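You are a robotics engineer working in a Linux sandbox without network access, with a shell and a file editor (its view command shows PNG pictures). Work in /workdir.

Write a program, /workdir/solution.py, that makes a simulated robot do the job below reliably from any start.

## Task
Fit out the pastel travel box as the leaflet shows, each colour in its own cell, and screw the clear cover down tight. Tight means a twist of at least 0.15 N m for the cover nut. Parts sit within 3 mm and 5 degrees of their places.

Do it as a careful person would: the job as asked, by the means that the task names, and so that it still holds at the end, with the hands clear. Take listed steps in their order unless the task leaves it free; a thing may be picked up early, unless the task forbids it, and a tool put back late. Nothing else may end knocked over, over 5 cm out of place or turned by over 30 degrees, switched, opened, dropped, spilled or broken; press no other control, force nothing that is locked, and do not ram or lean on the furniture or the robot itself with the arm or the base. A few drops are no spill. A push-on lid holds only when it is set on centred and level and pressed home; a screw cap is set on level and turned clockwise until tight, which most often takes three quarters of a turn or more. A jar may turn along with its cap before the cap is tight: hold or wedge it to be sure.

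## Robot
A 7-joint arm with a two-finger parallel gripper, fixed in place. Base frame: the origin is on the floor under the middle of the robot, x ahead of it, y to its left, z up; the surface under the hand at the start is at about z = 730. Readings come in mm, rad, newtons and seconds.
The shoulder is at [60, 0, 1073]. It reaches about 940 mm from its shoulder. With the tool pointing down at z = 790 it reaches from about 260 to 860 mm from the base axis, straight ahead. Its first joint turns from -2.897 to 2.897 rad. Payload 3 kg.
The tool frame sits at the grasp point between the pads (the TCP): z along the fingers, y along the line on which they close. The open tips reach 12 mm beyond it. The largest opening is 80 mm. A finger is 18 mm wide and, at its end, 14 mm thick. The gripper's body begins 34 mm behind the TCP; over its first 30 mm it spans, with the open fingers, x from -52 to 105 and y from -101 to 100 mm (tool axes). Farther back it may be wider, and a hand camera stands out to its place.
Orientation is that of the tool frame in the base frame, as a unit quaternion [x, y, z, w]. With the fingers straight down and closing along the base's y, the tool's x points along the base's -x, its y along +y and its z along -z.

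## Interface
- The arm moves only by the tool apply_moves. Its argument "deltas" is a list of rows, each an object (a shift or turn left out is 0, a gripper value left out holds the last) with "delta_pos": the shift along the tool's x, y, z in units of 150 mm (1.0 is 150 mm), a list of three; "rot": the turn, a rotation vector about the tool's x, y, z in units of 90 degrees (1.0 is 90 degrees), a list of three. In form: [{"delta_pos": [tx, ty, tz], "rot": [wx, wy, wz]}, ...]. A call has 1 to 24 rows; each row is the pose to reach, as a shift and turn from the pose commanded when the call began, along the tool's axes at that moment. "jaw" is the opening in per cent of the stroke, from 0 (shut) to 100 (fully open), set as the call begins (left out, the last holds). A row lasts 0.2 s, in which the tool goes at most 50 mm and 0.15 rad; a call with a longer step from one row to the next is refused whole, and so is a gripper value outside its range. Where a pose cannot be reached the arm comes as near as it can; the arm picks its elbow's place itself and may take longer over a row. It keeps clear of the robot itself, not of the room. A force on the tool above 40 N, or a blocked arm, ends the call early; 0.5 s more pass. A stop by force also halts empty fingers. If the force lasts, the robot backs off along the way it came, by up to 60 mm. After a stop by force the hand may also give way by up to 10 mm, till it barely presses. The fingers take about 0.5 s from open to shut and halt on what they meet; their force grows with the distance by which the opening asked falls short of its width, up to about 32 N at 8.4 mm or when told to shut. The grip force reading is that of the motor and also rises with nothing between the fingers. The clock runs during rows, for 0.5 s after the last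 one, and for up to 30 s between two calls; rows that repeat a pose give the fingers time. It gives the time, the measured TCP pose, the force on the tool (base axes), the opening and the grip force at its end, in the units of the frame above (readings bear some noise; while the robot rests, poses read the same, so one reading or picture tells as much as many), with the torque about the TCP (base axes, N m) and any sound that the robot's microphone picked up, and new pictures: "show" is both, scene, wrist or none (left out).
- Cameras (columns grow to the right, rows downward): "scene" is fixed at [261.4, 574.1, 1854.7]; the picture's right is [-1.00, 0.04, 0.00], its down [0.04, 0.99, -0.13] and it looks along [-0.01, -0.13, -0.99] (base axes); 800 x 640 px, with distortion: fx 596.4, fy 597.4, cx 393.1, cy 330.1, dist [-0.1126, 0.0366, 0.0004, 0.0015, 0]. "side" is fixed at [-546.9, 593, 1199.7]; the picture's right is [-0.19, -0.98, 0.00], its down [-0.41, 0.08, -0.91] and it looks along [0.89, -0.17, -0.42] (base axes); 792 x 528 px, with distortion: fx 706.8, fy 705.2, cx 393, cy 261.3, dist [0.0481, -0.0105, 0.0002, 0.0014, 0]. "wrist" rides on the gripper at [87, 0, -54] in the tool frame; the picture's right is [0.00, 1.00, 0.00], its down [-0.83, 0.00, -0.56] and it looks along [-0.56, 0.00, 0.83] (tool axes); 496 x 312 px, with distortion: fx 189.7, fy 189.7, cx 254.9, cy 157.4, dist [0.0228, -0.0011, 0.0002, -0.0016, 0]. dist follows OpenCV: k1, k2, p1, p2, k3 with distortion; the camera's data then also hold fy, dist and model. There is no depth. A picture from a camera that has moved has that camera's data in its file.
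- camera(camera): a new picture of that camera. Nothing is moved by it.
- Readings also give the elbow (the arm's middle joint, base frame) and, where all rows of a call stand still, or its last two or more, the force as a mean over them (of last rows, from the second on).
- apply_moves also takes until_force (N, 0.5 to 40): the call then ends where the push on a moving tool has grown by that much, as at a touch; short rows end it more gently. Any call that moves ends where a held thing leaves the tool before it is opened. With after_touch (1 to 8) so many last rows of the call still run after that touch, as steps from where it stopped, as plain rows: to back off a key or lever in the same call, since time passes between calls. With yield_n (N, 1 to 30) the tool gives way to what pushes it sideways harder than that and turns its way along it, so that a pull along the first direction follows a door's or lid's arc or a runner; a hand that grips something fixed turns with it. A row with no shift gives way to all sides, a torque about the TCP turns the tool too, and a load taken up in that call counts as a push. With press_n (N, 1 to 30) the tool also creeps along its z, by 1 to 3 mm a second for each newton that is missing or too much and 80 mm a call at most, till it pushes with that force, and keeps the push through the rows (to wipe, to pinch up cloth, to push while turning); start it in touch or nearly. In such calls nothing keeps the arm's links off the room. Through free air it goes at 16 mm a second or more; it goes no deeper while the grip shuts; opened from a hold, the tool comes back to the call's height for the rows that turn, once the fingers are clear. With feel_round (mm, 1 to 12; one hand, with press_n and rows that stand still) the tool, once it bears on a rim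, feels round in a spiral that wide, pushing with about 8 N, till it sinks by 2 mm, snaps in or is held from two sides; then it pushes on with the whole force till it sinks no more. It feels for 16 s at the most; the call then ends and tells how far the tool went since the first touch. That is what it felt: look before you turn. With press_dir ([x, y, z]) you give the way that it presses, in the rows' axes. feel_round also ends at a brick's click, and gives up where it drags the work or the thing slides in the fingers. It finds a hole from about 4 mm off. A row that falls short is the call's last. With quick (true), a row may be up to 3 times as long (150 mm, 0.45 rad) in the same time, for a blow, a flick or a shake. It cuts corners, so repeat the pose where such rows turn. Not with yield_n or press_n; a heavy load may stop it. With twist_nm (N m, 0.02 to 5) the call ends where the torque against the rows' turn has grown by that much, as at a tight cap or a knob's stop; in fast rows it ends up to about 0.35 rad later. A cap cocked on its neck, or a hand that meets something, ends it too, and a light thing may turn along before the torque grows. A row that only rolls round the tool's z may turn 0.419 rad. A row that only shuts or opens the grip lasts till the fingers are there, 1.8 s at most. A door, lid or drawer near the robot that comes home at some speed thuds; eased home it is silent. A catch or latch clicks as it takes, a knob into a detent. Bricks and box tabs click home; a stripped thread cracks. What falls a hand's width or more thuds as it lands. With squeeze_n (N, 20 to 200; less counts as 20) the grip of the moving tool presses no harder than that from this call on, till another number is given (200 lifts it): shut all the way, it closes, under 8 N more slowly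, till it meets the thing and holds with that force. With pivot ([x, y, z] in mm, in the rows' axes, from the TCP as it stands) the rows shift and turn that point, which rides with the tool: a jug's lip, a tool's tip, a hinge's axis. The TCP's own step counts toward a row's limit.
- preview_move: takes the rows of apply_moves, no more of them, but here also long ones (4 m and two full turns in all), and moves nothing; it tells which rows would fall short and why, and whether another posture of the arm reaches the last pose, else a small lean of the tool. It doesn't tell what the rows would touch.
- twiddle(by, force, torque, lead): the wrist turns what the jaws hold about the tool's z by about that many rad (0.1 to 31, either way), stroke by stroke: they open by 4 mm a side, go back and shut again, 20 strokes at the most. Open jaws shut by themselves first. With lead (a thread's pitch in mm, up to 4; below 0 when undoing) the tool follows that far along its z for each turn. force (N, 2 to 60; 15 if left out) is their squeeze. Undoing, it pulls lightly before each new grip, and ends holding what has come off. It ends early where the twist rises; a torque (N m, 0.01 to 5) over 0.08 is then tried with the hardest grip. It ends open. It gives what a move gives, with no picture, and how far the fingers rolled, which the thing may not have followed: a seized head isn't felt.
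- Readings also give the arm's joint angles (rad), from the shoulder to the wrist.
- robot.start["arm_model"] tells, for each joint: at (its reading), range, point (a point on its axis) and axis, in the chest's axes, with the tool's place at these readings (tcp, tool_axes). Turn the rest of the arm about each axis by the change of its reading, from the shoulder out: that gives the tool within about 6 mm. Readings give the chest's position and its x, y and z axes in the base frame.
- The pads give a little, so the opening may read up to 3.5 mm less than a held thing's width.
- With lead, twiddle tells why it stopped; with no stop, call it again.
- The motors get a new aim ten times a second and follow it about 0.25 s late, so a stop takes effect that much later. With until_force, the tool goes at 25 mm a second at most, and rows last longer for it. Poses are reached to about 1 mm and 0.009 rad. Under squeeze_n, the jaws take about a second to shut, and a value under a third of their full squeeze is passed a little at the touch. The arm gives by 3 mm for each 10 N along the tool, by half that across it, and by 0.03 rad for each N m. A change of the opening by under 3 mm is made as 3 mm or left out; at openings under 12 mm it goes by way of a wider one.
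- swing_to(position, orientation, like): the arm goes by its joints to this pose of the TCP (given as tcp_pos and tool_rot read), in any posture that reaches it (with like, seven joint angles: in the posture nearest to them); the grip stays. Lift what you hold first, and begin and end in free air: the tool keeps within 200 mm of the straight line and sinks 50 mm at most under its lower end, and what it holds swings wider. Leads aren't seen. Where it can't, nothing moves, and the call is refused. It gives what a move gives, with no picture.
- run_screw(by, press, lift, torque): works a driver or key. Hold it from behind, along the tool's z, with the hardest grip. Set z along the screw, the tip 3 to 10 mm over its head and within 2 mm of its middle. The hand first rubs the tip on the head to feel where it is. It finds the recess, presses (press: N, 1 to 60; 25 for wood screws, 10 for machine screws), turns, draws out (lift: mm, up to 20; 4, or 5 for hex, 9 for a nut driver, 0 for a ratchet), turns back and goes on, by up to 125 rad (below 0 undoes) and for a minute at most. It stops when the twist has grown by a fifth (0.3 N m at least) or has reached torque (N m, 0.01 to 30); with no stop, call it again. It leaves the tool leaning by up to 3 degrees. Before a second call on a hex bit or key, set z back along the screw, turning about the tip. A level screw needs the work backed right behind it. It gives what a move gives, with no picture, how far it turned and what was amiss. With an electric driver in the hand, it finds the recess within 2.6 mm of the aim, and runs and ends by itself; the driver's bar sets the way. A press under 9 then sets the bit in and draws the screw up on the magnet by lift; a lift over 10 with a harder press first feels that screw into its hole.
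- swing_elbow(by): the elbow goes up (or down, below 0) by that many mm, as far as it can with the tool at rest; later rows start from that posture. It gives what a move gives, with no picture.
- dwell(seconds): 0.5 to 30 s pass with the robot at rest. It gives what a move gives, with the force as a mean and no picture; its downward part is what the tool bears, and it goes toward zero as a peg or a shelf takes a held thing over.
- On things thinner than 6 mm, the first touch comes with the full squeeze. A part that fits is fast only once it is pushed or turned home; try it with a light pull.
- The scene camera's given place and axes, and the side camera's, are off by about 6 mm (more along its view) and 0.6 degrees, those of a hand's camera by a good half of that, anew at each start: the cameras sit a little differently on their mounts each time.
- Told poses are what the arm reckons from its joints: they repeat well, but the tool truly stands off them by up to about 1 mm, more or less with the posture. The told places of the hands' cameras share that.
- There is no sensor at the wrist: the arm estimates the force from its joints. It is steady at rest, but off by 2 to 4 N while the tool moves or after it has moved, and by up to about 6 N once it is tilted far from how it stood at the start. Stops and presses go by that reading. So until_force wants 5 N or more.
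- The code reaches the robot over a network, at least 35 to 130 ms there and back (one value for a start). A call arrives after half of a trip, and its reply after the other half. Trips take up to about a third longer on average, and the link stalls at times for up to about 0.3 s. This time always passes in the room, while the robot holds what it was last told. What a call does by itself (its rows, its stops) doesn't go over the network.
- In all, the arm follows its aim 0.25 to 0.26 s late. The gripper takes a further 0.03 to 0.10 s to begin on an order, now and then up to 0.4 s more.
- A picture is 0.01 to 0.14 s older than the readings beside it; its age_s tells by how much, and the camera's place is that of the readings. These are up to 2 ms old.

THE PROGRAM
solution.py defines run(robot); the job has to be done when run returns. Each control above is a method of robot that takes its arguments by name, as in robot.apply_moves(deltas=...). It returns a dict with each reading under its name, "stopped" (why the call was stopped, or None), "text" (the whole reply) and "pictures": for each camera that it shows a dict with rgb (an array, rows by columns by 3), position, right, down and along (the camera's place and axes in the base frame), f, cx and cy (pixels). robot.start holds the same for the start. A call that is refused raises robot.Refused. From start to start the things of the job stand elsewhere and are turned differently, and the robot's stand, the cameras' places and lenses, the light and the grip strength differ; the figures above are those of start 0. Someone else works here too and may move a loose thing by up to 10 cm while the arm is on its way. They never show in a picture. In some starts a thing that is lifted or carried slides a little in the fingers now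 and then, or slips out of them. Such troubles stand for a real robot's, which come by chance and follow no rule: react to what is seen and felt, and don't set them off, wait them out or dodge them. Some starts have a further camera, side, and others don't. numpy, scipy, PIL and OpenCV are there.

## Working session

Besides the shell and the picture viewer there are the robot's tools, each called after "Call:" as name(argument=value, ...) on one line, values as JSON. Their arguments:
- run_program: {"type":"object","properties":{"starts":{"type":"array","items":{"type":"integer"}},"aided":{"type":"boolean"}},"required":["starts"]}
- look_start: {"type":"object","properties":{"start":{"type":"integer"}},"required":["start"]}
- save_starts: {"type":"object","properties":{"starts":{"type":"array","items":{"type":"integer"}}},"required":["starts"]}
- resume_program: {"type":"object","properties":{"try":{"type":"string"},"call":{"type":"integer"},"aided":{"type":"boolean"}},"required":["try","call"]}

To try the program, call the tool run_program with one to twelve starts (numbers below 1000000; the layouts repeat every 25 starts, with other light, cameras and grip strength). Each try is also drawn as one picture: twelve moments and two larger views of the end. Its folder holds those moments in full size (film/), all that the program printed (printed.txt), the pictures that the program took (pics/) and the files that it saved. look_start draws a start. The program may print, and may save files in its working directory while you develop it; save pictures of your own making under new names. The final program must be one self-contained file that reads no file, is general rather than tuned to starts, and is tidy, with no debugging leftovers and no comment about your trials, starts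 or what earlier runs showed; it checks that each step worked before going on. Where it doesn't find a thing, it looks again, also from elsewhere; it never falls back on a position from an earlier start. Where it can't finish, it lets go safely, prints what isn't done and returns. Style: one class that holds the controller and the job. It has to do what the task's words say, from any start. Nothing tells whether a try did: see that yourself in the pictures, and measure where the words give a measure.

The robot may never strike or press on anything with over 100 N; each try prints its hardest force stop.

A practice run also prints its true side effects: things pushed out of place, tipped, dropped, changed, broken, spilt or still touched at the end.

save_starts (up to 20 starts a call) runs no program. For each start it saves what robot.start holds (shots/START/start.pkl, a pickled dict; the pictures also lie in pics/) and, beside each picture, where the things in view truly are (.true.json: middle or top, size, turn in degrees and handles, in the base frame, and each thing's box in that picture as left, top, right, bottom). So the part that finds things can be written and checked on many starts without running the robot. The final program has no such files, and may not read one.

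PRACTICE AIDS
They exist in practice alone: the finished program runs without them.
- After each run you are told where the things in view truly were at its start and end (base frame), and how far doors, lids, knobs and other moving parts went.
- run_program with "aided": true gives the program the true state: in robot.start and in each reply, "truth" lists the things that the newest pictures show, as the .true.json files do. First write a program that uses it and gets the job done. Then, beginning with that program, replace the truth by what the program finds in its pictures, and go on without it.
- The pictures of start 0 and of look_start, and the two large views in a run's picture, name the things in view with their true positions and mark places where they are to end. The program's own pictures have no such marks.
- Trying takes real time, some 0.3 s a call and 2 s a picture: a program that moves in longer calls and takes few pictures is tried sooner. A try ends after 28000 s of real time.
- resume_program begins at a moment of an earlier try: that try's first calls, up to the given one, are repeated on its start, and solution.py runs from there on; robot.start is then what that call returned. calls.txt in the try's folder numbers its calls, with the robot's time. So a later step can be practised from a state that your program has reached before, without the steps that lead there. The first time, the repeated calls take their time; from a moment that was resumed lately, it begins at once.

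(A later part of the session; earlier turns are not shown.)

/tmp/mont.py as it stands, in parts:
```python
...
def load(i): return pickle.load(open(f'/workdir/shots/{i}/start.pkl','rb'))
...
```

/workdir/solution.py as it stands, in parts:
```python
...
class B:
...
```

```bash
cd /workdir; ls; ls dev runs; cat dev/base.py; cat dev/cam.py; cat dev/geo.py; cat dev/sheet.py
```

```text
dev
pics
runs
shots
solution.py
start0
dev:
base.py
cam.py
geo.py
geo2.py
sheet.py

runs:
003_start0
004_start0
005_start0
006_start0
import numpy as np, cv2, pickle, time
from scipy.spatial.transform import Rotation as Rot
def down(yaw):
    c,s=np.cos(yaw),np.sin(yaw)
    return np.array([[c,s,0],[s,-c,0],[0,0,-1.]])   # tool x at azimuth yaw
class B:
    def __init__(s,robot):
        s.r=robot; s.log=[]; s.take(robot.start)
    def take(s,o):
        s.o=o; s.p=np.array(o['tcp_pos'],float); s.R=Rot.from_quat(o['tool_rot']).as_matrix(); return o
    def go(s,p,R=None,step=40,astep=.13,hold=0,**kw):
        R=s.R if R is None else R
        while True:
            d=s.R.T@(np.array(p,float)-s.p); w=Rot.from_matrix(s.R.T@R).as_rotvec()
            n=max(1,int(np.ceil(max(np.linalg.norm(d)/step,np.linalg.norm(w)/astep))))
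            m=min(n,24-hold)
            rows=[{'delta_pos':list(d*(i+1)/n/150),'rot':list(w*(i+1)/n/(np.pi/2))} for i in range(m)]
            if m==n: rows+=[rows[-1]]*hold
            o=s.take(s.r.apply_moves(deltas=rows,**kw))
            if m==n or o['stopped']: break
        print('go',np.round(p,1),'err',np.round(s.p-p,2),np.round(Rot.from_matrix(s.R@R.T).as_rotvec(),4),o['stopped'],o['time_s'],o['ft_force'],o['joint angles'],o['width'])
        return o
    def pic(s,cam='wrist',tag=''):
        o=s.r.camera(camera=cam); d=dict(o['pictures'][cam]); d['tcp']=s.p.copy(); d['R']=s.R.copy(); d['tag']=tag; d['cam']=cam; d['q']=s.o['joint angles']; d['width']=s.o['width']
        s.log.append(d); return o
    def save(s,n='log.pkl'): pickle.dump(s.log,open(n,'wb'))
import numpy as np, cv2, pickle
from scipy.spatial.transform import Rotation as Rot
from scipy.ndimage import map_coordinates
from scipy.optimize import least_squares
def pose(v,he=None):
    R=np.column_stack([v['right'],v['down'],v['along']]); u,_,w=np.linalg.svd(R); R=u@w; p=np.array(v['position'],float)
    if he is not None: p=p+R@he[:3]; R=R@Rot.from_rotvec(he[3:]).as_matrix()
    return p,R
def proj(v,P,he=None):
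    p,R=pose(v,he); Q=(np.asarray(P,float)-p)@R; z=np.maximum(Q[...,2],1e-3)
    x=Q[...,0]/z; y=Q[...,1]/z; k1,k2,p1,p2,k3=v['dist']; r=np.minimum(x*x+y*y,4); g=1+r*(k1+r*(k2+r*k3))
    return np.stack([v['f']*(x*g+2*p1*x*y+p2*(r+2*x*x))+v['cx'],v['fy']*(y*g+p1*(r+2*y*y)+2*p2*x*y)+v['cy']],-1)
def ray(v,px,he=None):
    K=np.array([[v['f'],0,v['cx']],[0,v['fy'],v['cy']],[0,0,1]]); px=np.asarray(px,float)
    q=cv2.undistortPoints(px.reshape(-1,1,2),K,np.array(v['dist'])).reshape(-1,2); p,R=pose(v,he)
    return p,(np.c_[q,np.ones(len(q))]@R.T).reshape(px.shape[:-1]+(3,))
def onz(v,px,z,he=None):
    p,d=ray(v,px,he); return p+d*((z-p[2])/d[...,2:3])
def tri(obs,he=None):
    A=np.zeros((3,3)); b=np.zeros(3)
    for v,px in obs:
        p,d=ray(v,px,he); d/=np.linalg.norm(d); M=np.eye(3)-np.outer(d,d); A+=M; b+=M@p
    return np.linalg.solve(A,b)
def ortho(v,o,ex,ey,xs,ys,he=None):
    X,Y=np.meshgrid(xs,ys); px=proj(v,o+X[...,None]*ex+Y[...,None]*ey,he).astype(np.float32)
    return cv2.remap(v['rgb'],px[...,0],px[...,1],cv2.INTER_CUBIC)
import sys; sys.path.insert(0,'/workdir/dev')
from cam import *; from sheet import sheet
L=pickle.load(open('runs/004_start0/log.pkl','rb'))
L3=pickle.load(open('runs/003_start0/log.pkl','rb')); V=[L[i] for i in range(0,9)]+[L3[i] for i in range(3,18)]
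# params: he6, x,y,yaw, z0(top), OL,OW,IL,IW,depth
x=np.array([0,0,0,0,0,0,429+7.07,387+7.07,np.radians(-45),769,160,67,126,55,22.])
def edges(x):
    OL,OW,IL,IW,D=160,67,126,55,x[14]; E=[]
    t=np.linspace(-.95,.95,40); t2=np.linspace(-.92,.92,20)
    for s in(1,-1):
        E.append((np.c_[t*OL,0*t+s*OW,0*t],[1,0,0],[0,s,0],'o')); E.append((np.c_[0*t2+s*OL,t2*OW,0*t2],[0,1,0],[s,0,0],'o'))
        E.append((np.c_[t*IL,0*t+s*IW,0*t],[1,0,0],[0,-s,0],'i')); E.append((np.c_[0*t2+s*IL,t2*IW,0*t2],[0,1,0],[-s,0,0],'i'))
        E.append((np.c_[t*IL,0*t+s*IW,0*t-D],[1,0,0],[0,-s,0],'f')); E.append((np.c_[0*t2+s*IL,t2*IW,0*t2-D],[0,1,0],[-s,0,0],'f'))
    return E
def Wd(x,P): return np.asarray(P,float)@Rot.from_euler('z',x[8]).as_matrix().T+[x[6],x[7],x[9]]
def fingers(px): 
    return (px[:,1]>205)&((np.abs(px[:,0]-255)>62))
for it,rad in enumerate([8,6,4,3,2,2]):
    obs=[]
    for v in V:
        im=v['rgb'].astype(float); c=Rot.from_euler('z',-x[8]).apply(pose(v,x[:6])[0]-[x[6],x[7],x[9]])
        for k,(P,t,n,kind) in enumerate(edges(x)):
            f=(c-P[0])@np.array(n)
            if kind=='f' and f<15: continue
            if kind in 'io' and -3<f<15: continue
            if it<2 and kind!='f' and f>0: continue
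            a=proj(v,Wd(x,P),x[:6]); d=proj(v,Wd(x,P+t),x[:6])-a; d/=np.linalg.norm(d,axis=1)[:,None]+1e-9; nn=np.c_[-d[:,1],d[:,0]]
            s=np.arange(-rad,rad+.01,.25); q=a[:,None]+nn[:,None]*s[None,:,None]
            g=lambda q:np.stack([map_coordinates(im[...,ch],[q[...,1],q[...,0]],order=1) for ch in range(3)],-1)
            G=np.linalg.norm(sum(g(q+nn[:,None]*1+d[:,None]*u)-g(q-nn[:,None]*1+d[:,None]*u) for u in(-1,0,1))/3,axis=-1)
            from scipy.ndimage import gaussian_filter1d
            G=gaussian_filter1d(G,2,axis=1); j=G.argmax(1)
            ok=(G.max(1)>12)&(j>0)&(j<len(s)-1)&(a[:,0]>8)&(a[:,0]<488)&(a[:,1]>8)&(a[:,1]<304)&~fingers(a)
            obs.append((v,k,ok,a+nn*s[j][:,None],nn))
    def res(x):
        E=edges(x); return np.concatenate([((proj(v,Wd(x,E[k][0]),x[:6])-q)*nn).sum(1)[ok] for v,k,ok,q,nn in obs])
    r=least_squares(res,x,loss='cauchy',f_scale=.5,x_scale=np.r_[1,1,1,.005,.005,.005,1,1,.005,np.ones(6)]); x=r.x; print(np.round(x,4),len(r.fun),np.median(abs(r.fun)))
np.save('/tmp/x0.npy',x)
import pickle,sys,numpy as np,cv2
from PIL import Image
def sheet(ims,out,cols=3,sc=1.3,labels=None):
    o=[]
    for k,im in enumerate(ims):
        im=cv2.resize(im,None,fx=sc,fy=sc,interpolation=cv2.INTER_CUBIC)
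        if labels: cv2.putText(im,str(labels[k]),(5,16),0,.5,(255,255,0),1)
        o.append(im)
    h=max(i.shape[0] for i in o); w=max(i.shape[1] for i in o)
    o=[np.pad(i,((0,h-i.shape[0]),(0,w-i.shape[1]),(0,0))) for i in o]
    while len(o)%cols: o.append(o[0]*0)
    Image.fromarray(np.vstack([np.hstack(o[i:i+cols]) for i in range(0,len(o),cols)])).save(out)
if __name__=='__main__':
    L=pickle.load(open(sys.argv[1],'rb')); idx=eval(sys.argv[2]); cols=int(sys.argv[3]); sc=float(sys.argv[4])
    sheet([L[i]['rgb'] for i in idx],'/tmp/a.png',cols,sc,[f"{i} {L[i].get('tag','')}" for i in idx])
```

View /workdir/start0/pics/000_scene.png

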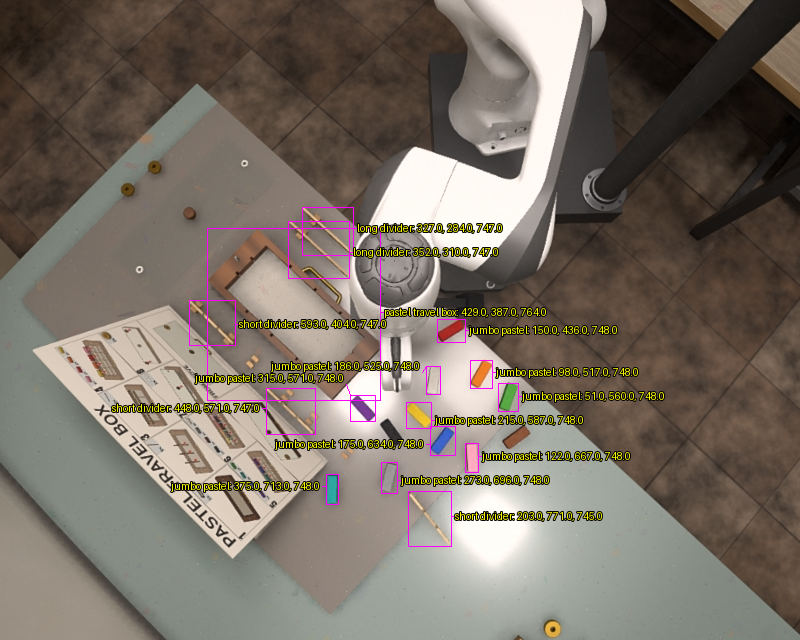

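View /workdir/start0/pics/000_wrist.png

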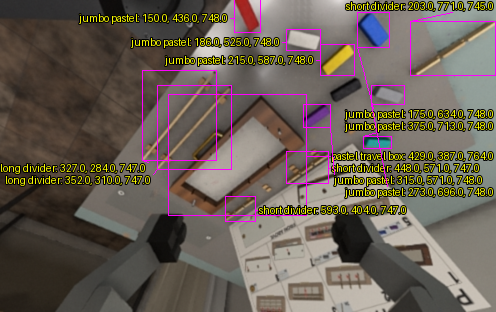

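View /workdir/start0/pics/000_side.png

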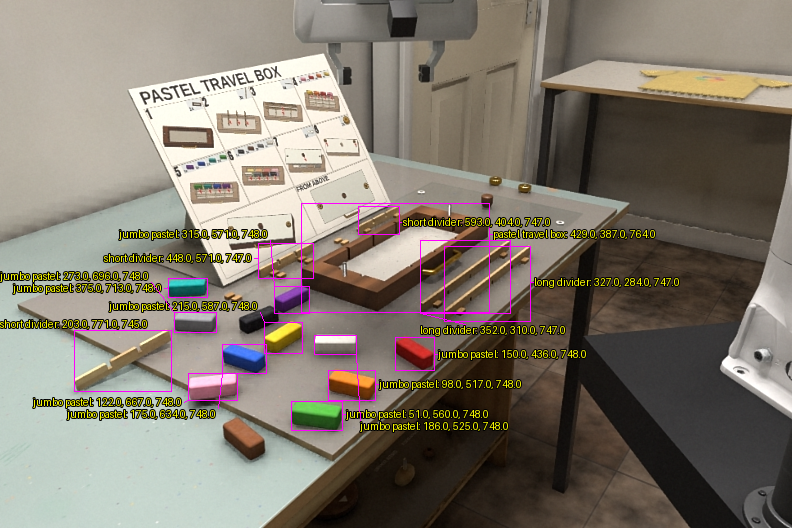

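```bash
cd /workdir; python3 - <<'E'
import pickle
for r in ['003','004']:
    L=pickle.load(open(f'runs/{r}_start0/log.pkl','rb'))
    print(r,[(i,l['cam'],l['tag'],[int(x) for x in l['tcp']]) for i,l in enumerate(L)])
E
python3 dev/sheet.py runs/004_start0/log.pkl "range(0,12)" 3 1.2; cat dev/geo2.py | head -40; cat solution.py | head -60
```

```text
003 [(0, 'wrist', '', [322, 281, 1039]), (1, 'scene', '', [195, 154, 1088]), (2, 'side', '', [195, 154, 1088]), (3, 'wrist', '(0, -20, 150, -90, 0)', [414, 370, 888]), (4, 'wrist', '(0, 0, 100, -90, 0)', [429, 387, 839]), (5, 'wrist', '(-100, 10, 70, -90, 0)', [365, 464, 809]), (6, 'wrist', '(0, 10, 70, -90, 0)', [435, 394, 809]), (7, 'wrist', '(100, 10, 70, -90, 0)', [506, 323, 808]), (8, 'wrist', '(100, 0, 70, -135, 0)', [499, 315, 809]), (9, 'wrist', '(100, 0, 70, -180, 0)', [500, 316, 808]), (10, 'wrist', '(0, 0, 70, -180, 0)', [428, 386, 808]), (11, 'wrist', '(0, 0, 130, -180, 0)', [428, 387, 869]), (12, 'wrist', '(0, 0, 130, -135, 0)', [429, 386, 869]), (13, 'wrist', '(0, 0, 130, -45, 0)', [429, 386, 869]), (14, 'wrist', '(0, 0, 130, 0, 0)', [429, 387, 869]), (15, 'wrist', '(-100, 0, 70, 0, 0)', [357, 458, 808]), (16, 'wrist', '(-140, 0, 70, -45, 0)', [330, 485, 808]), (17, 'wrist', '(0, -100, 60, -90, 0)', [360, 316, 799]), (18, 'wrist', '(-150, 100, 60, -90, 0)', [391, 564, 796]), (19, 'wrist', '(0, 110, 60, -90, 0)', [506, 463, 799]), (20, 'wrist', '(-130, 130, 200, -90, 25)', [430, 570, 938]), (21, 'wrist', '(0, 130, 200, -90, 25)', [520, 478, 939]), (22, 'wrist', '(130, 130, 200, -90, 25)', [612, 387, 938]), (23, 'wrist', '(100, 200, 260, -90, 25)', [641, 457, 998]), (24, 'wrist', '(-120, 200, 260, -90, 25)', [486, 613, 999]), (25, 'wrist', '(0, 0, 200, -90, 25)', [429, 387, 937]), (26, 'wrist', '(280, 0, 150,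 -90, 0)', [626, 189, 890]), (27, 'wrist', '(280, 0, 60, -90, 0)', [626, 188, 798]), (28, 'wrist', '(280, -110, 50, -90, 0)', [549, 111, 788]), (29, 'wrist', '(390, 0, 50, -90, 0)', [704, 110, 789]), (30, 'wrist', '(390, -20, 50, -150, 0)', [690, 97, 787]), (31, 'wrist', '(-280, 0, 150, -90, 0)', [229, 583, 888]), (32, 'wrist', '(-400, 0, 100, -90, 0)', [145, 669, 839])]
004 [(0, 'wrist', '(0, 0, 110, -90, 0, 0)', [436, 393, 849]), (1, 'wrist', '(0, 0, 110, -90, 20, 0)', [435, 394, 849]), (2, 'wrist', '(0, 0, 110, -90, -20, 0)', [436, 393, 848]), (3, 'wrist', '(0, 0, 110, -90, 0, 20)', [435, 394, 849]), (4, 'wrist', '(0, 0, 110, -90, 0, -20)', [436, 394, 848]), (5, 'wrist', '(60, 0, 110, -180, 0, 0)', [478, 352, 848]), (6, 'wrist', '(-60, 0, 110, 0, 0, 0)', [443, 387, 849]), (7, 'wrist', '(0, 0, 110, -45, 0, 0)', [443, 387, 849]), (8, 'wrist', '(0, 0, 110, -135, 0, 0)', [435, 393, 849]), (9, 'wrist', 'shut', [436, 394, 848]), (10, 'wrist', '30', [436, 393, 848]), (11, 'wrist', '100', [436, 394, 848]), (12, 'wrist', '(104, 100, 75, -90, 0, 0)', [579, 390, 814]), (13, 'wrist', '(-120, 110, 75, -90, 0, 0)', [428, 557, 814]), (14, 'wrist', '(143, 30, 75, -90, 0, 0)', [558, 313, 813]), (15, 'wrist', '(143, 0, 75, -180, 0, 0)', [537, 293, 814]), (16, 'wrist', '(280, 0, 75, -180, 0, 0)', [634, 195, 813]), (17, 'wrist', '(280, 0, 55, -90, 0, 0)', [633, 196, 794]), (18, 'wrist', '(280, 100, 55, -90, 0, 0)', [705, 266, 795]), (19, 'wrist', '(280, -130, 40, -90, 0, 0)', [541, 105, 778]), (20, 'wrist', '(400, 0, 50, -90, 0, 0)', [719, 110, 788]), (21, 'wrist', '(400, 0, 40, -135, 0, 0)', [719, 112, 778]), (22, 'wrist', '(300, -100, 80, -90, 0, 0)', [577, 110, 819]), (23, 'wrist', '(70, -130, 80, -90, 0, 0)', [393, 253, 820]), (24, 'wrist', '(70, -130, 45, -90, 0, 0)', [393, 251, 783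]), (25, 'wrist', '(0, -130, 80, -90, 0, 0)', [344, 302, 819]), (26, 'wrist', '(0, 0, 100, -90, 0, 0)', [436, 393, 838])]
import sys; sys.path.insert(0,'/workdir/dev')
from cam import *; from sheet import sheet
L=pickle.load(open('runs/004_start0/log.pkl','rb')); L3=pickle.load(open('runs/003_start0/log.pkl','rb'))
x=np.load('/tmp/x0.npy'); he=x[:6]; Rb=Rot.from_euler('z',x[8]).as_matrix(); o=np.array([x[6],x[7],738.7])
loc=lambda P:np.round((P-o)@Rb,1); W=lambda *p:o+Rb@np.array(p,float)
X,Y,Z=Rb.T
def off(i,px,base=(0,0)): return np.array(px)/1.0
# leaflet corners (from 2x sheet)
def s2(i,u,v):
    k=i-20; return (L3[i],((np.array([u-992*(k%2),v-624*(k//2)])+.5)/2-.5))
for nm,ob in {'bl':[s2(20,694,124),s2(21,1915,124),s2(25,1771,1515)],'br':[s2(21,1177,124),s2(22,408,751),s2(25,1285,1515)],
  'mid5':[s2(20,502,445),s2(21,1720,446),s2(24,521,1533),s2(25,1647,1727)],'mid8':[s2(20,143,445),s2(21,1367,445),s2(22,600,1069),s2(23,1549,912),s2(24,107,1530)],
  'tr':[s2(23,1326,1153),s2(25,1279,1868)],'tl':[s2(24,745,1779),s2(25,1779,1866)]}.items(): print(nm,loc(tri(ob,he)))
a=[ortho(L[12],W(0,115.5,0),X,Z,np.arange(35,175,.1),np.arange(22,-5,-.1),he),ortho(L[15],W(0,115.5,0),X,Z,np.arange(35,175,.1),np.arange(22,-5,-.1),he),
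ortho(L[24],W(0,-157,0),X,Z,np.arange(0,140,.1),np.arange(22,-5,-.1),he),ortho(L3[9],W(0,-117,0),X,Z,np.arange(0,140,.1),np.arange(22,-5,-.1),he),
np.hstack([ortho(L[i],W(0,0,0),X,Z,np.arange(125,160,.1),np.arange(55,28,-.1),he) for i in (14,0)]+[ortho(L[15],W(143,0,0),Y,Z,np.arange(-17.5,17.5,.1),np.arange(55,28,-.1),he),ortho(L3[9],W(143,0,0),Y,Z,np.arange(-17.5,17.5,.1),np.arange(55,28,-.1),he)])]
sheet(a,'/tmp/a.png',1,1)
def s13(i,k,u,v): return (L[i],(np.array([u-645*(k%3),v-406*(k//3)])+.5)/1.3-.5)
print('hole',loc(onz(*s13(16,6,98,1022),741.7,he)),loc(onz(*s13(16,6,573,1021),741.7,he)),loc(tri([s13(16,6,98,1022),s13(19,8,1617,1037)],he)),loc(tri([s13(16,6,573,1021),s13(17,7,976,1169),s13(12,2,1369,260)],he)))
print('knobtop',loc(tri([s13(16,6,336,1041),s13(17,7,976,1065),s13(14,4,680,581),s13(20,9,595,1477)],he)))
print('nut',loc(tri([s13(20,9,318,1436),s13(21,10,938,1468),s13(17,7,703,1023)],he)))
p=tri([s13(20,9,318,1436),s13(21,10,938,1468),s13(17,7,703,1023)],he)
print(loc(onz(*s13(20,9,292,1436),p[2],he)),loc(onz(*s13(20,9,344,1436),p[2],he)))
import numpy as np, cv2, pickle, time
from scipy.spatial.transform import Rotation as Rot
def down(yaw):
    c,s=np.cos(yaw),np.sin(yaw)
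    return np.array([[c,s,0],[s,-c,0],[0,0,-1.]])   # tool x at azimuth yaw
class B:
    def __init__(s,robot):
        s.r=robot; s.log=[]; s.take(robot.start)
    def take(s,o):
        s.o=o; s.p=np.array(o['tcp_pos'],float); s.R=Rot.from_quat(o['tool_rot']).as_matrix(); return o
    def go(s,p,R=None,step=40,astep=.13,hold=0,**kw):
        R=s.R if R is None else R
        while True:
            d=s.R.T@(np.array(p,float)-s.p); w=Rot.from_matrix(s.R.T@R).as_rotvec()
            n=max(1,int(np.ceil(max(np.linalg.norm(d)/step,np.linalg.norm(w)/astep))))
            m=min(n,24-hold)
            rows=[{'delta_pos':list(d*(i+1)/n/150),'rot':list(w*(i+1)/n/(np.pi/2))} for i in range(m)]
            if m==n: rows+=[rows[-1]]*hold
            o=s.take(s.r.apply_moves(deltas=rows,**kw))
            if m==n or o['stopped']: break
        print('go',np.round(p,1),'err',np.round(s.p-p,2),np.round(Rot.from_matrix(s.R@R.T).as_rotvec(),4),o['stopped'],o['time_s'],o['ft_force'],o['joint angles'],o['width'])
        return o
    def pic(s,cam='wrist',tag=''):
        o=s.r.camera(camera=cam); d=dict(o['pictures'][cam]); d['tcp']=s.p.copy(); d['R']=s.R.copy(); d['tag']=tag; d['cam']=cam; d['q']=s.o['joint angles']; d['width']=s.o['width']
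        s.log.append(d); return o
    def save(s,n='log.pkl'): pickle.dump(s.log,open(n,'wb'))
def run(robot):
    b=B(robot)
    a=-.7842; c=np.array([435.24,394.71,738.7]); Rb=Rot.from_euler('z',a).as_matrix()
    W=lambda x,y,z: c+Rb@np.array([x,y,z],float)
    def T(yw,tl=0,rl=0): return down(a+np.radians(yw))@Rot.from_euler('y',-tl,degrees=True).as_matrix()@Rot.from_euler('x',rl,degrees=True).as_matrix()
    def rep(t): print('   ##',t,np.round((b.p-c)@Rb,1),np.round(b.R.T@[0,0,-1],4),b.o['ft_force'],b.o['moment'],bool(b.o['stopped']))
    P=np.array([-130,560,1060.])
    b.go([100,560,1100],down(np.radians(180)),jaw=30)
    for yw in (180,225,270,355):
        b.go(P,down(np.radians(yw-5))); b.pic('side',tag=str(yw))
    b.go([100,560,1100],down(np.radians(270)),jaw=0)
    b.go(W(-560,-30,150),T(-90))
    for tl,rl in [(0,0),(0,10),(0,-10),(0,20),(0,28),(0,-28),(0,35),(0,-35),(0,45),(0,-45),(20,0),(-20,0),(35,0),(-35,0),(50,0),(-50,0),(20,28),(-20,28)]:
        b.go(W(-590,-20,110),T(-90,tl,rl)); 
        z=max(16,101*abs(np.sin(np.radians(rl)))+105*abs(np.sin(np.radians(tl)))-34*np.cos(np.radians(rl))*np.cos(np.radians(tl))+8)-9
        b.go(W(-590,-20,z+3)); b.go(W(-590,-20,-8),until_force=5,step=4); rep((tl,rl)); b.go(W(-590,-20,110))
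    b.save()
```

View /tmp/a.png

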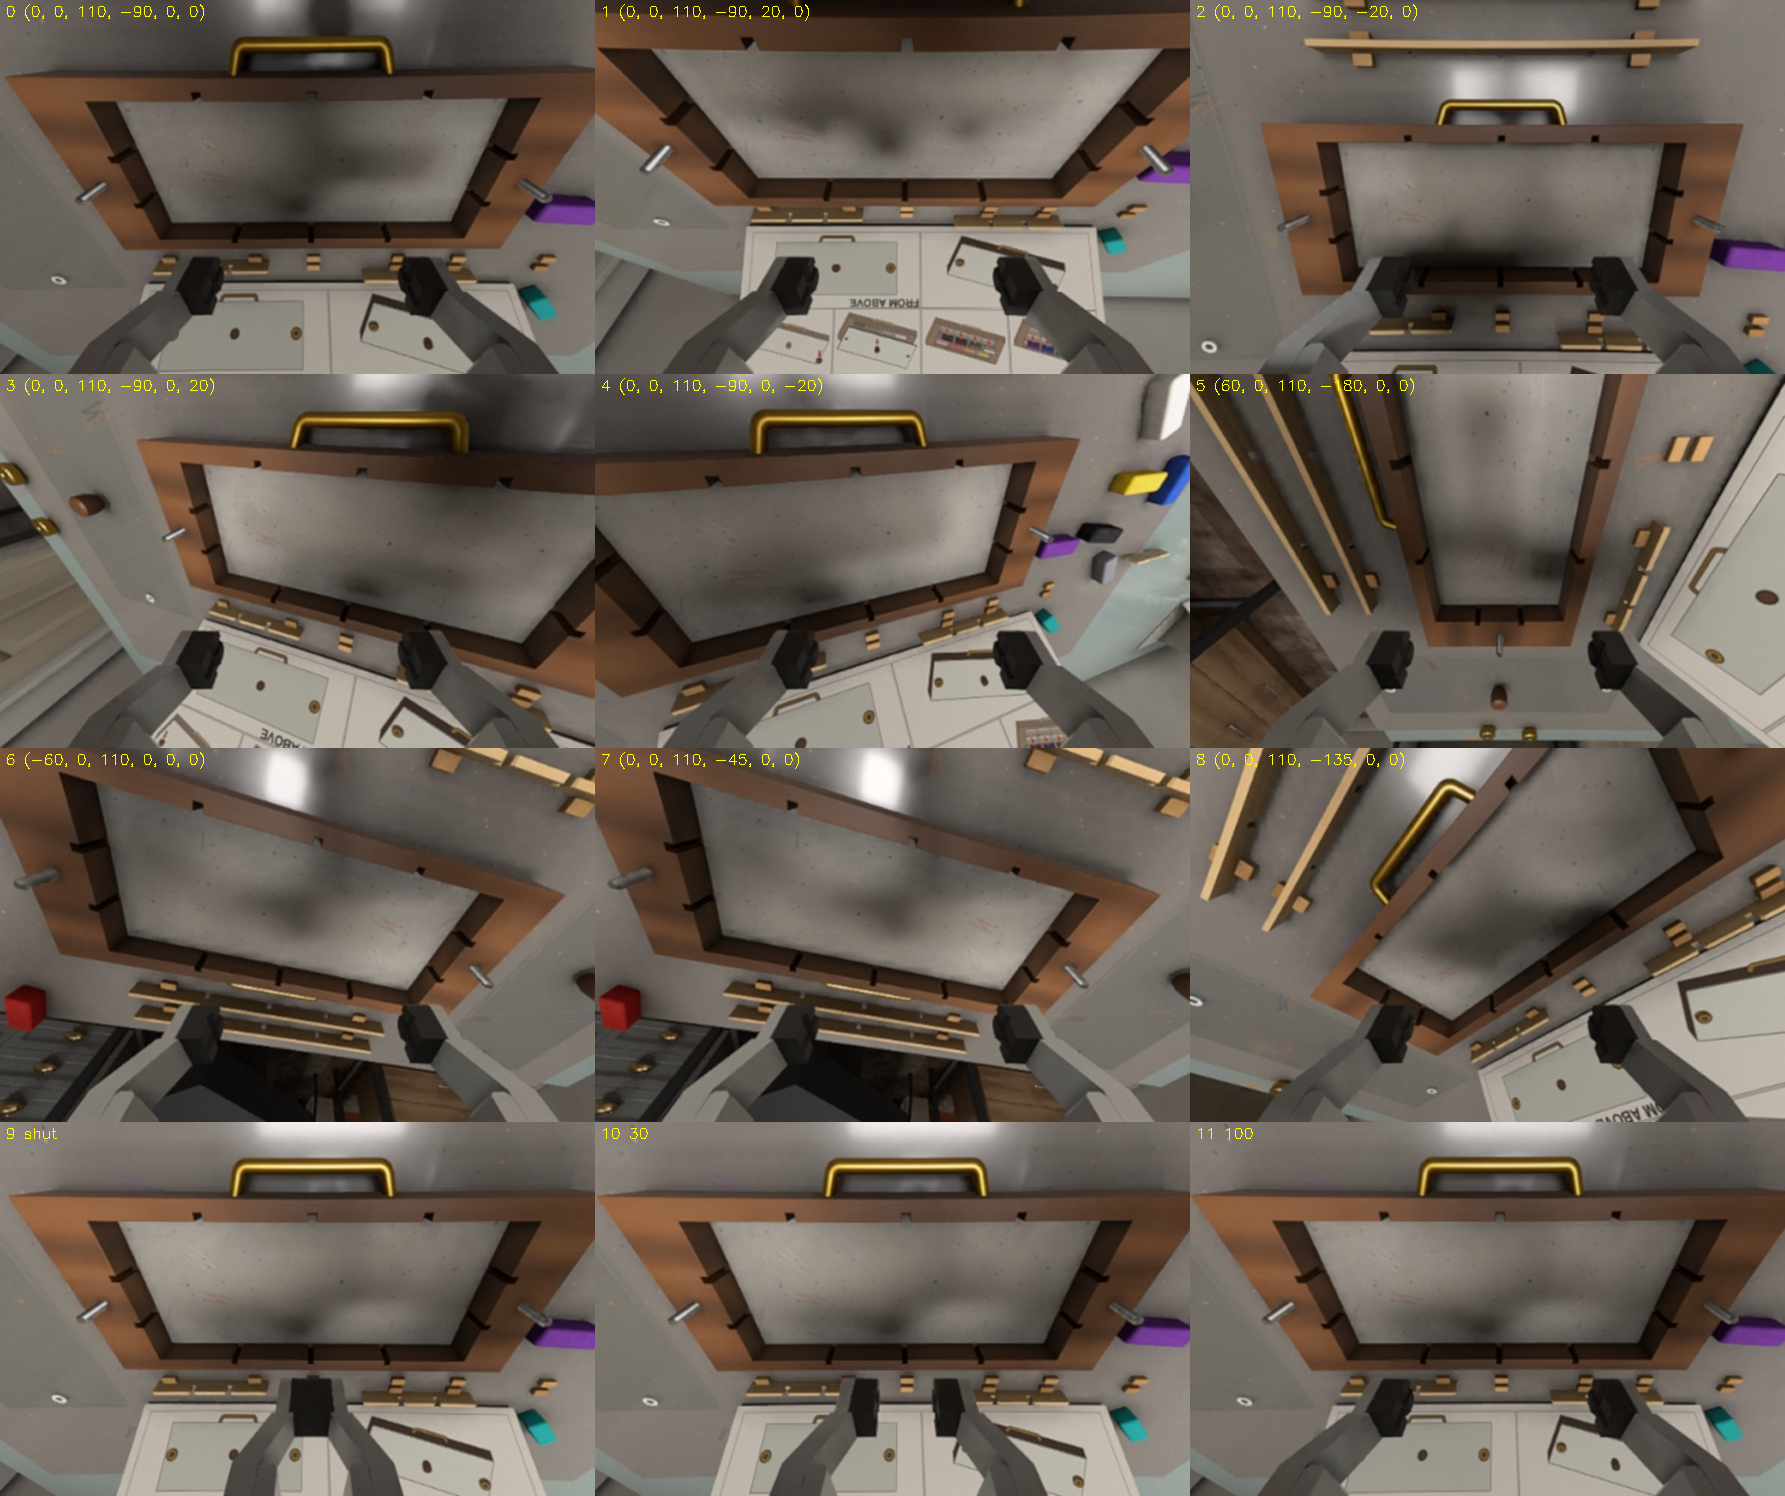

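```bash
cd /workdir; python3 - <<'E'
import pickle,pprint
s=pickle.load(open('shots/0/start.pkl','rb'))
pprint.pprint(s['arm_model']); print([k for k in s]); print(s['text'])
E
cat shots/0/pics/*scene.true.json | head -c 1500; echo; cat runs/005_start0/calls.txt | head -20; ls runs/005_start0 runs/005_start0/*|head -40
```

```text
{'at': [1.1589, -0.15219, 0.00454, 2.27643, 0.0007, 1.01631, 1.16082],
 'axis': [[0.0, 0.0, 1.0],
          [-0.9164, 0.4004, 0.0],
          [-0.0607, -0.139, 0.9884],
          [-0.9181, 0.3963, -0.0007],
          [0.3374, 0.781, -0.5256],
          [-0.918, 0.3966, 0.0],
          [0.0004, 0.0009, -1.0]],
 'point': [[60.0, 0.0, 0.0],
           [60.0, 0.0, 0.0],
           [40.8, -43.9, 312.3],
           [73.1, 31.0, 324.9],
           [219.8, 370.7, 193.2],
           [219.8, 370.7, 193.2],
           [254.8, 451.6, 86.3]],
 'range': [[-2.86234, 2.86234],
           [-1.72788, 1.72788],
           [-2.86234, 2.86234],
           [0.10472, 3.03687],
           [-2.86234, 2.86234],
           [-0.57596, 3.12414],
           [-3.64774, 2.07694]],
 'slides': [False, False, False, False, False, False, False],
 'tcp': [254.8, 451.6, -13.7],
 'tool_axes': [[-1.0, -0.0021, -0.0004],
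               [-0.0021, 1.0, 0.0009],
               [0.0004, 0.0009, -1.0]]}
['stopped', 'text', 'time_s', 'tcp_pos', 'tool_rot', 'ft_force', 'moment', 'width', 'gripper_force', 'joint angles', 'elbow', 'chest position', 'chest axes', 'pictures', 'arm_model']
time_s: 0.0
tcp_pos: [254.9, 451.5, 1059.2]
tool_rot: [-0.001, 1.0, 0.001, 0.0]
ft_force: [0.0, 0.0, 0.0]
moment: [0.0, 0.0, 0.0]
width: 80.2
gripper_force: 0.1
joint angles: [1.159, -0.152, 0.005, 2.276, 0.0, 1.016, 1.161]
elbow: [73.1, 31.1, 1398.0]
chest position: [-0.1, -0.1, 1073.1]
chest axes: [[1.0, 0.0, 0.0], [0.0, 1.0, 0.0], [0.0, 0.0, 1.0]]
{"time_s": 0.0, "things": [{"name": "pastel travel box", "centre": [429.0, 387.0, 764.0], "size": [320.0, 154.0, 50.0], "yaw": -45.0, "tilt": 0, "foot_top_z": [739.0, 788.0], "box": [207, 228, 380, 400]}, {"name": "short divider", "centre": [203.0, 771.0, 745.0], "size": [118.0, 4.0, 16.0], "yaw": 126.0, "tilt": 8, "foot_top_z": [730.0, 761.0], "box": [408, 491, 451, 546]}, {"name": "short divider", "centre": [448.0, 571.0, 747.0], "size": [118.0, 4.0, 16.0], "yaw": -45.0, "tilt": 0, "foot_top_z": [739.0, 755.0], "box": [266, 388, 315, 434]}, {"name": "short divider", "centre": [593.0, 404.0, 747.0], "size": [118.0, 4.0, 16.0], "yaw": -45.0, "tilt": 0, "foot_top_z": [739.0, 755.0], "box": [189, 300, 235, 345]}, {"name": "long divider", "centre": [327.0, 284.0, 747.0], "size": [260.0, 4.0, 16.0], "yaw": -45.0, "tilt": 0, "foot_top_z": [739.0, 755.0], "box": [302, 207, 353, 255]}, {"name": "long divider", "centre": [352.0, 310.0, 747.0], "size": [260.0, 4.0, 16.0], "yaw": -45.0, "tilt": 0, "foot_top_z": [739.0, 755.0], "box": [288, 221, 349, 278]}, {"name": "jumbo pastel", "centre": [215.0, 587.0, 748.0], "size": [50.0, 19.0, 19.0], "yaw": -46.0, "tilt": 0, "foot_top_z":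 [739.0, 758.0], "box": [406, 402, 431, 428]}, {"name": "jumbo pastel", "centre": [98.0, 517.0, 748.0], "size": [50.0, 19.0, 19.0], "yaw": 58.0, "tilt": 0, "foot_top_z": [739.0, 758.0], "box": [470, 360, 492, 388]}, {"name": "jumbo pastel", "centre": [150.0, 436.0, 748.0], "size": [50.0, 19.0, 19.0], "yaw": 30.0
1 2.2 s apply_moves
2 3.8 s apply_moves
3 5.5 s apply_moves
4 6.5 s apply_moves
5 8.3 s apply_moves
6 8.3 s camera
7 10.9 s apply_moves
8 10.9 s camera
9 11.7 s apply_moves
10 11.8 s camera
11 14.9 s apply_moves
12 15.9 s apply_moves
13 15.9 s camera
14 19.6 s apply_moves
15 19.6 s camera
16 19.7 s camera
17 21.1 s apply_moves
18 24.2 s apply_moves
19 26.2 s apply_moves
20 29.4 s apply_moves
runs/005_start0/calls.txt
runs/005_start0/film.png
runs/005_start0/log.pkl
runs/005_start0/printed.txt
runs/005_start0/solution.py

runs/005_start0:
calls.txt
film
film.png
log.pkl
pics
printed.txt
solution.py

runs/005_start0/film:
00_0s.png
01_6s.png
02_6s.png
03_11s.png
04_16s.png
05_16s.png
06_20s.png
07_20s.png
08_26s.png
09_32s.png
10_32s.png
11_36s.png

runs/005_start0/pics:
000_scene.json
000_scene.png
000_side.json
000_side.png
000_wrist.json
000_wrist.png
007_wrist.json
007_wrist.png
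010_wrist.json
010_wrist.png
```

```bash
mkdir -p /workdir/dev && cd /workdir && cat > dev/core.py <<'E'
import numpy as np, cv2, pickle, time
from scipy.spatial.transform import Rotation
inv=np.linalg.inv
def shift(x=0.,y=0.,z=0.):
    T=np.eye(4); T[:3,3]=x,y,z; return T
def spin(rv):
    T=np.eye(4); T[:3,:3]=cv2.Rodrigues(np.asarray(rv,float))[0]; return T
def turn(axis,deg): return spin(np.eye(3)['xyz'.index(axis)]*np.radians(deg))
def rotvec(T): return Rotation.from_matrix(T[:3,:3]).as_rotvec()
DOWN=turn('x',180)
def split(T):
    z=T[:3,2]; ax=np.cross([0,0,-1.],z); s=np.linalg.norm(ax); lean=ax*(np.arctan2(s,-z[2])/s if s>1e-9 else 1)
    x=spin(-lean)[:3,:3]@T[:3,0]; rad=np.degrees(np.arctan2(T[1,3],T[0,3]-60))
    return lean,rad,(np.degrees(np.arctan2(x[1],x[0]))-rad-45)%360+45
class C:
    def __init__(s,robot):
        s.r=robot; s.log=[]; s.note(robot.start); s.aim=s.tool.copy()
        s.box=shift(435.24,394.71,738.7)@turn('z',np.degrees(-.7842))
    def note(s,o):
        s.o=o; s.tool=shift(*o['tcp_pos']); s.tool[:3,:3]=Rotation.from_quat(o['tool_rot']).as_matrix(); s.width=o['width']; return o
    def follow(s,path,**kw):
        for i in range(0,len(path),24):
            part=path[i:i+24]; rel=[inv(s.aim)@T for T in part]
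            o=s.note(s.r.apply_moves(deltas=[{'delta_pos':list(T[:3,3]/150),'rot':list(rotvec(T)/(np.pi/2))} for T in rel],**kw))
            if o['stopped'] or 'press_n' in kw or 'yield_n' in kw: s.aim=s.tool.copy()
            else: s.aim=part[-1].copy()
            if o['stopped']: break
        return o
    def line(s,A,B,step=40,astep=7.5):
        la,ra,ha=split(A); lb,rb,hb=split(B); dr=(rb-ra+180)%360-180; dy=hb-ha+dr
        n=max(1,int(np.ceil(max(np.linalg.norm(B[:3,3]-A[:3,3])/step,(abs(dy)+np.degrees(np.linalg.norm(lb-la)))/astep))))
        return [shift(*(A[:3,3]*(1-t)+B[:3,3]*t))@spin(la*(1-t)+lb*t)@turn('z',ra+ha+dy*t)@DOWN for t in np.arange(1,n+1)/n]
    def move(s,T,step=40,hold=0,**kw):
        o=s.follow(s.line(s.aim,T,step)+[T]*hold,**kw); s.rep(); return o
    def jaw(s,mm,**kw):
        o=s.follow([s.aim]*2,jaw=mm/.8,**kw); s.rep(); return o
    def rep(s,t=''):
        L=inv(s.box)@s.tool; l,r,h=split(L); o=s.o
        print(t,o['time_s'],np.round(L[:3,3],1),np.round(np.degrees(l[:2]),1),round((r+h+180)%360-180,1),'F',np.round(s.box[:3,:3].T@o['ft_force'],1),'M',np.round(s.box[:3,:3].T@o['moment'],2),'w',o['width'],o['gripper_force'],(o['stopped'] or '')[:70], [l for l in o['text'].split('\n') if 'sound' in l.lower()])
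    def at(s,x,y,z,yaw=0,roll=0,pitch=0): return s.box@shift(x,y,z)@turn('z',yaw)@DOWN@turn('x',roll)@turn('y',pitch)
    def pic(s,tag='',cam='wrist'):
        o=s.r.camera(camera=cam); d=dict(o['pictures'][cam]); d.update(tool=s.tool.copy(),tag=tag,cam=cam,width=s.width,truth=o.get('truth')); s.log.append(d); s.save(); return d
    def truth(s,o=None,name='div'):
        for t in (o or s.log[-1])['truth'] or []:
            if name in t['name']: print('   T',t['name'],np.round((inv(s.box)@[*t['centre'],1])[:3],1),t['yaw']+45,t['tilt'])
    def save(s): pickle.dump(s.log,open('log.pkl','wb'))
E
cat > dev/x1.py <<'E'
def run(robot):
    c=C(robot)
    c.move(c.at(0,0,200,180),jaw=14/.8)
    G=c.at(104,118,19,180,-17)
    print(G[:3,2]@c.box[:3,:3])
    if (G[:3,2]@c.box[:3,:3])[1]<0: G=c.at(104,118,19,180,17)
    c.move(shift(0,0,60)@G); c.pic('hover')
    c.move(shift(0,0,15)@G); c.move(G,step=5,until_force=8); c.pic('at')
    c.jaw(0); c.pic('shut'); c.truth()
    c.move(shift(0,0,10)@G,step=3); c.pic('lift'); c.truth()
    c.move(shift(0,0,70)@G); c.move(c.at(64,0,100,180)); c.pic('up'); c.truth()
    c.move(c.at(64,0,60,-90)); c.pic('over'); c.truth()
    c.move(c.at(64,0,53,-90),hold=1); c.pic('near'); c.pic('side','side');c.truth()
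    o=c.move(c.at(64,0,26,-90),step=3,until_force=6); c.pic('down'); c.truth(); print(o['text'])
E
cat dev/core.py dev/x1.py > solution.py
```

```text
(no output)
```

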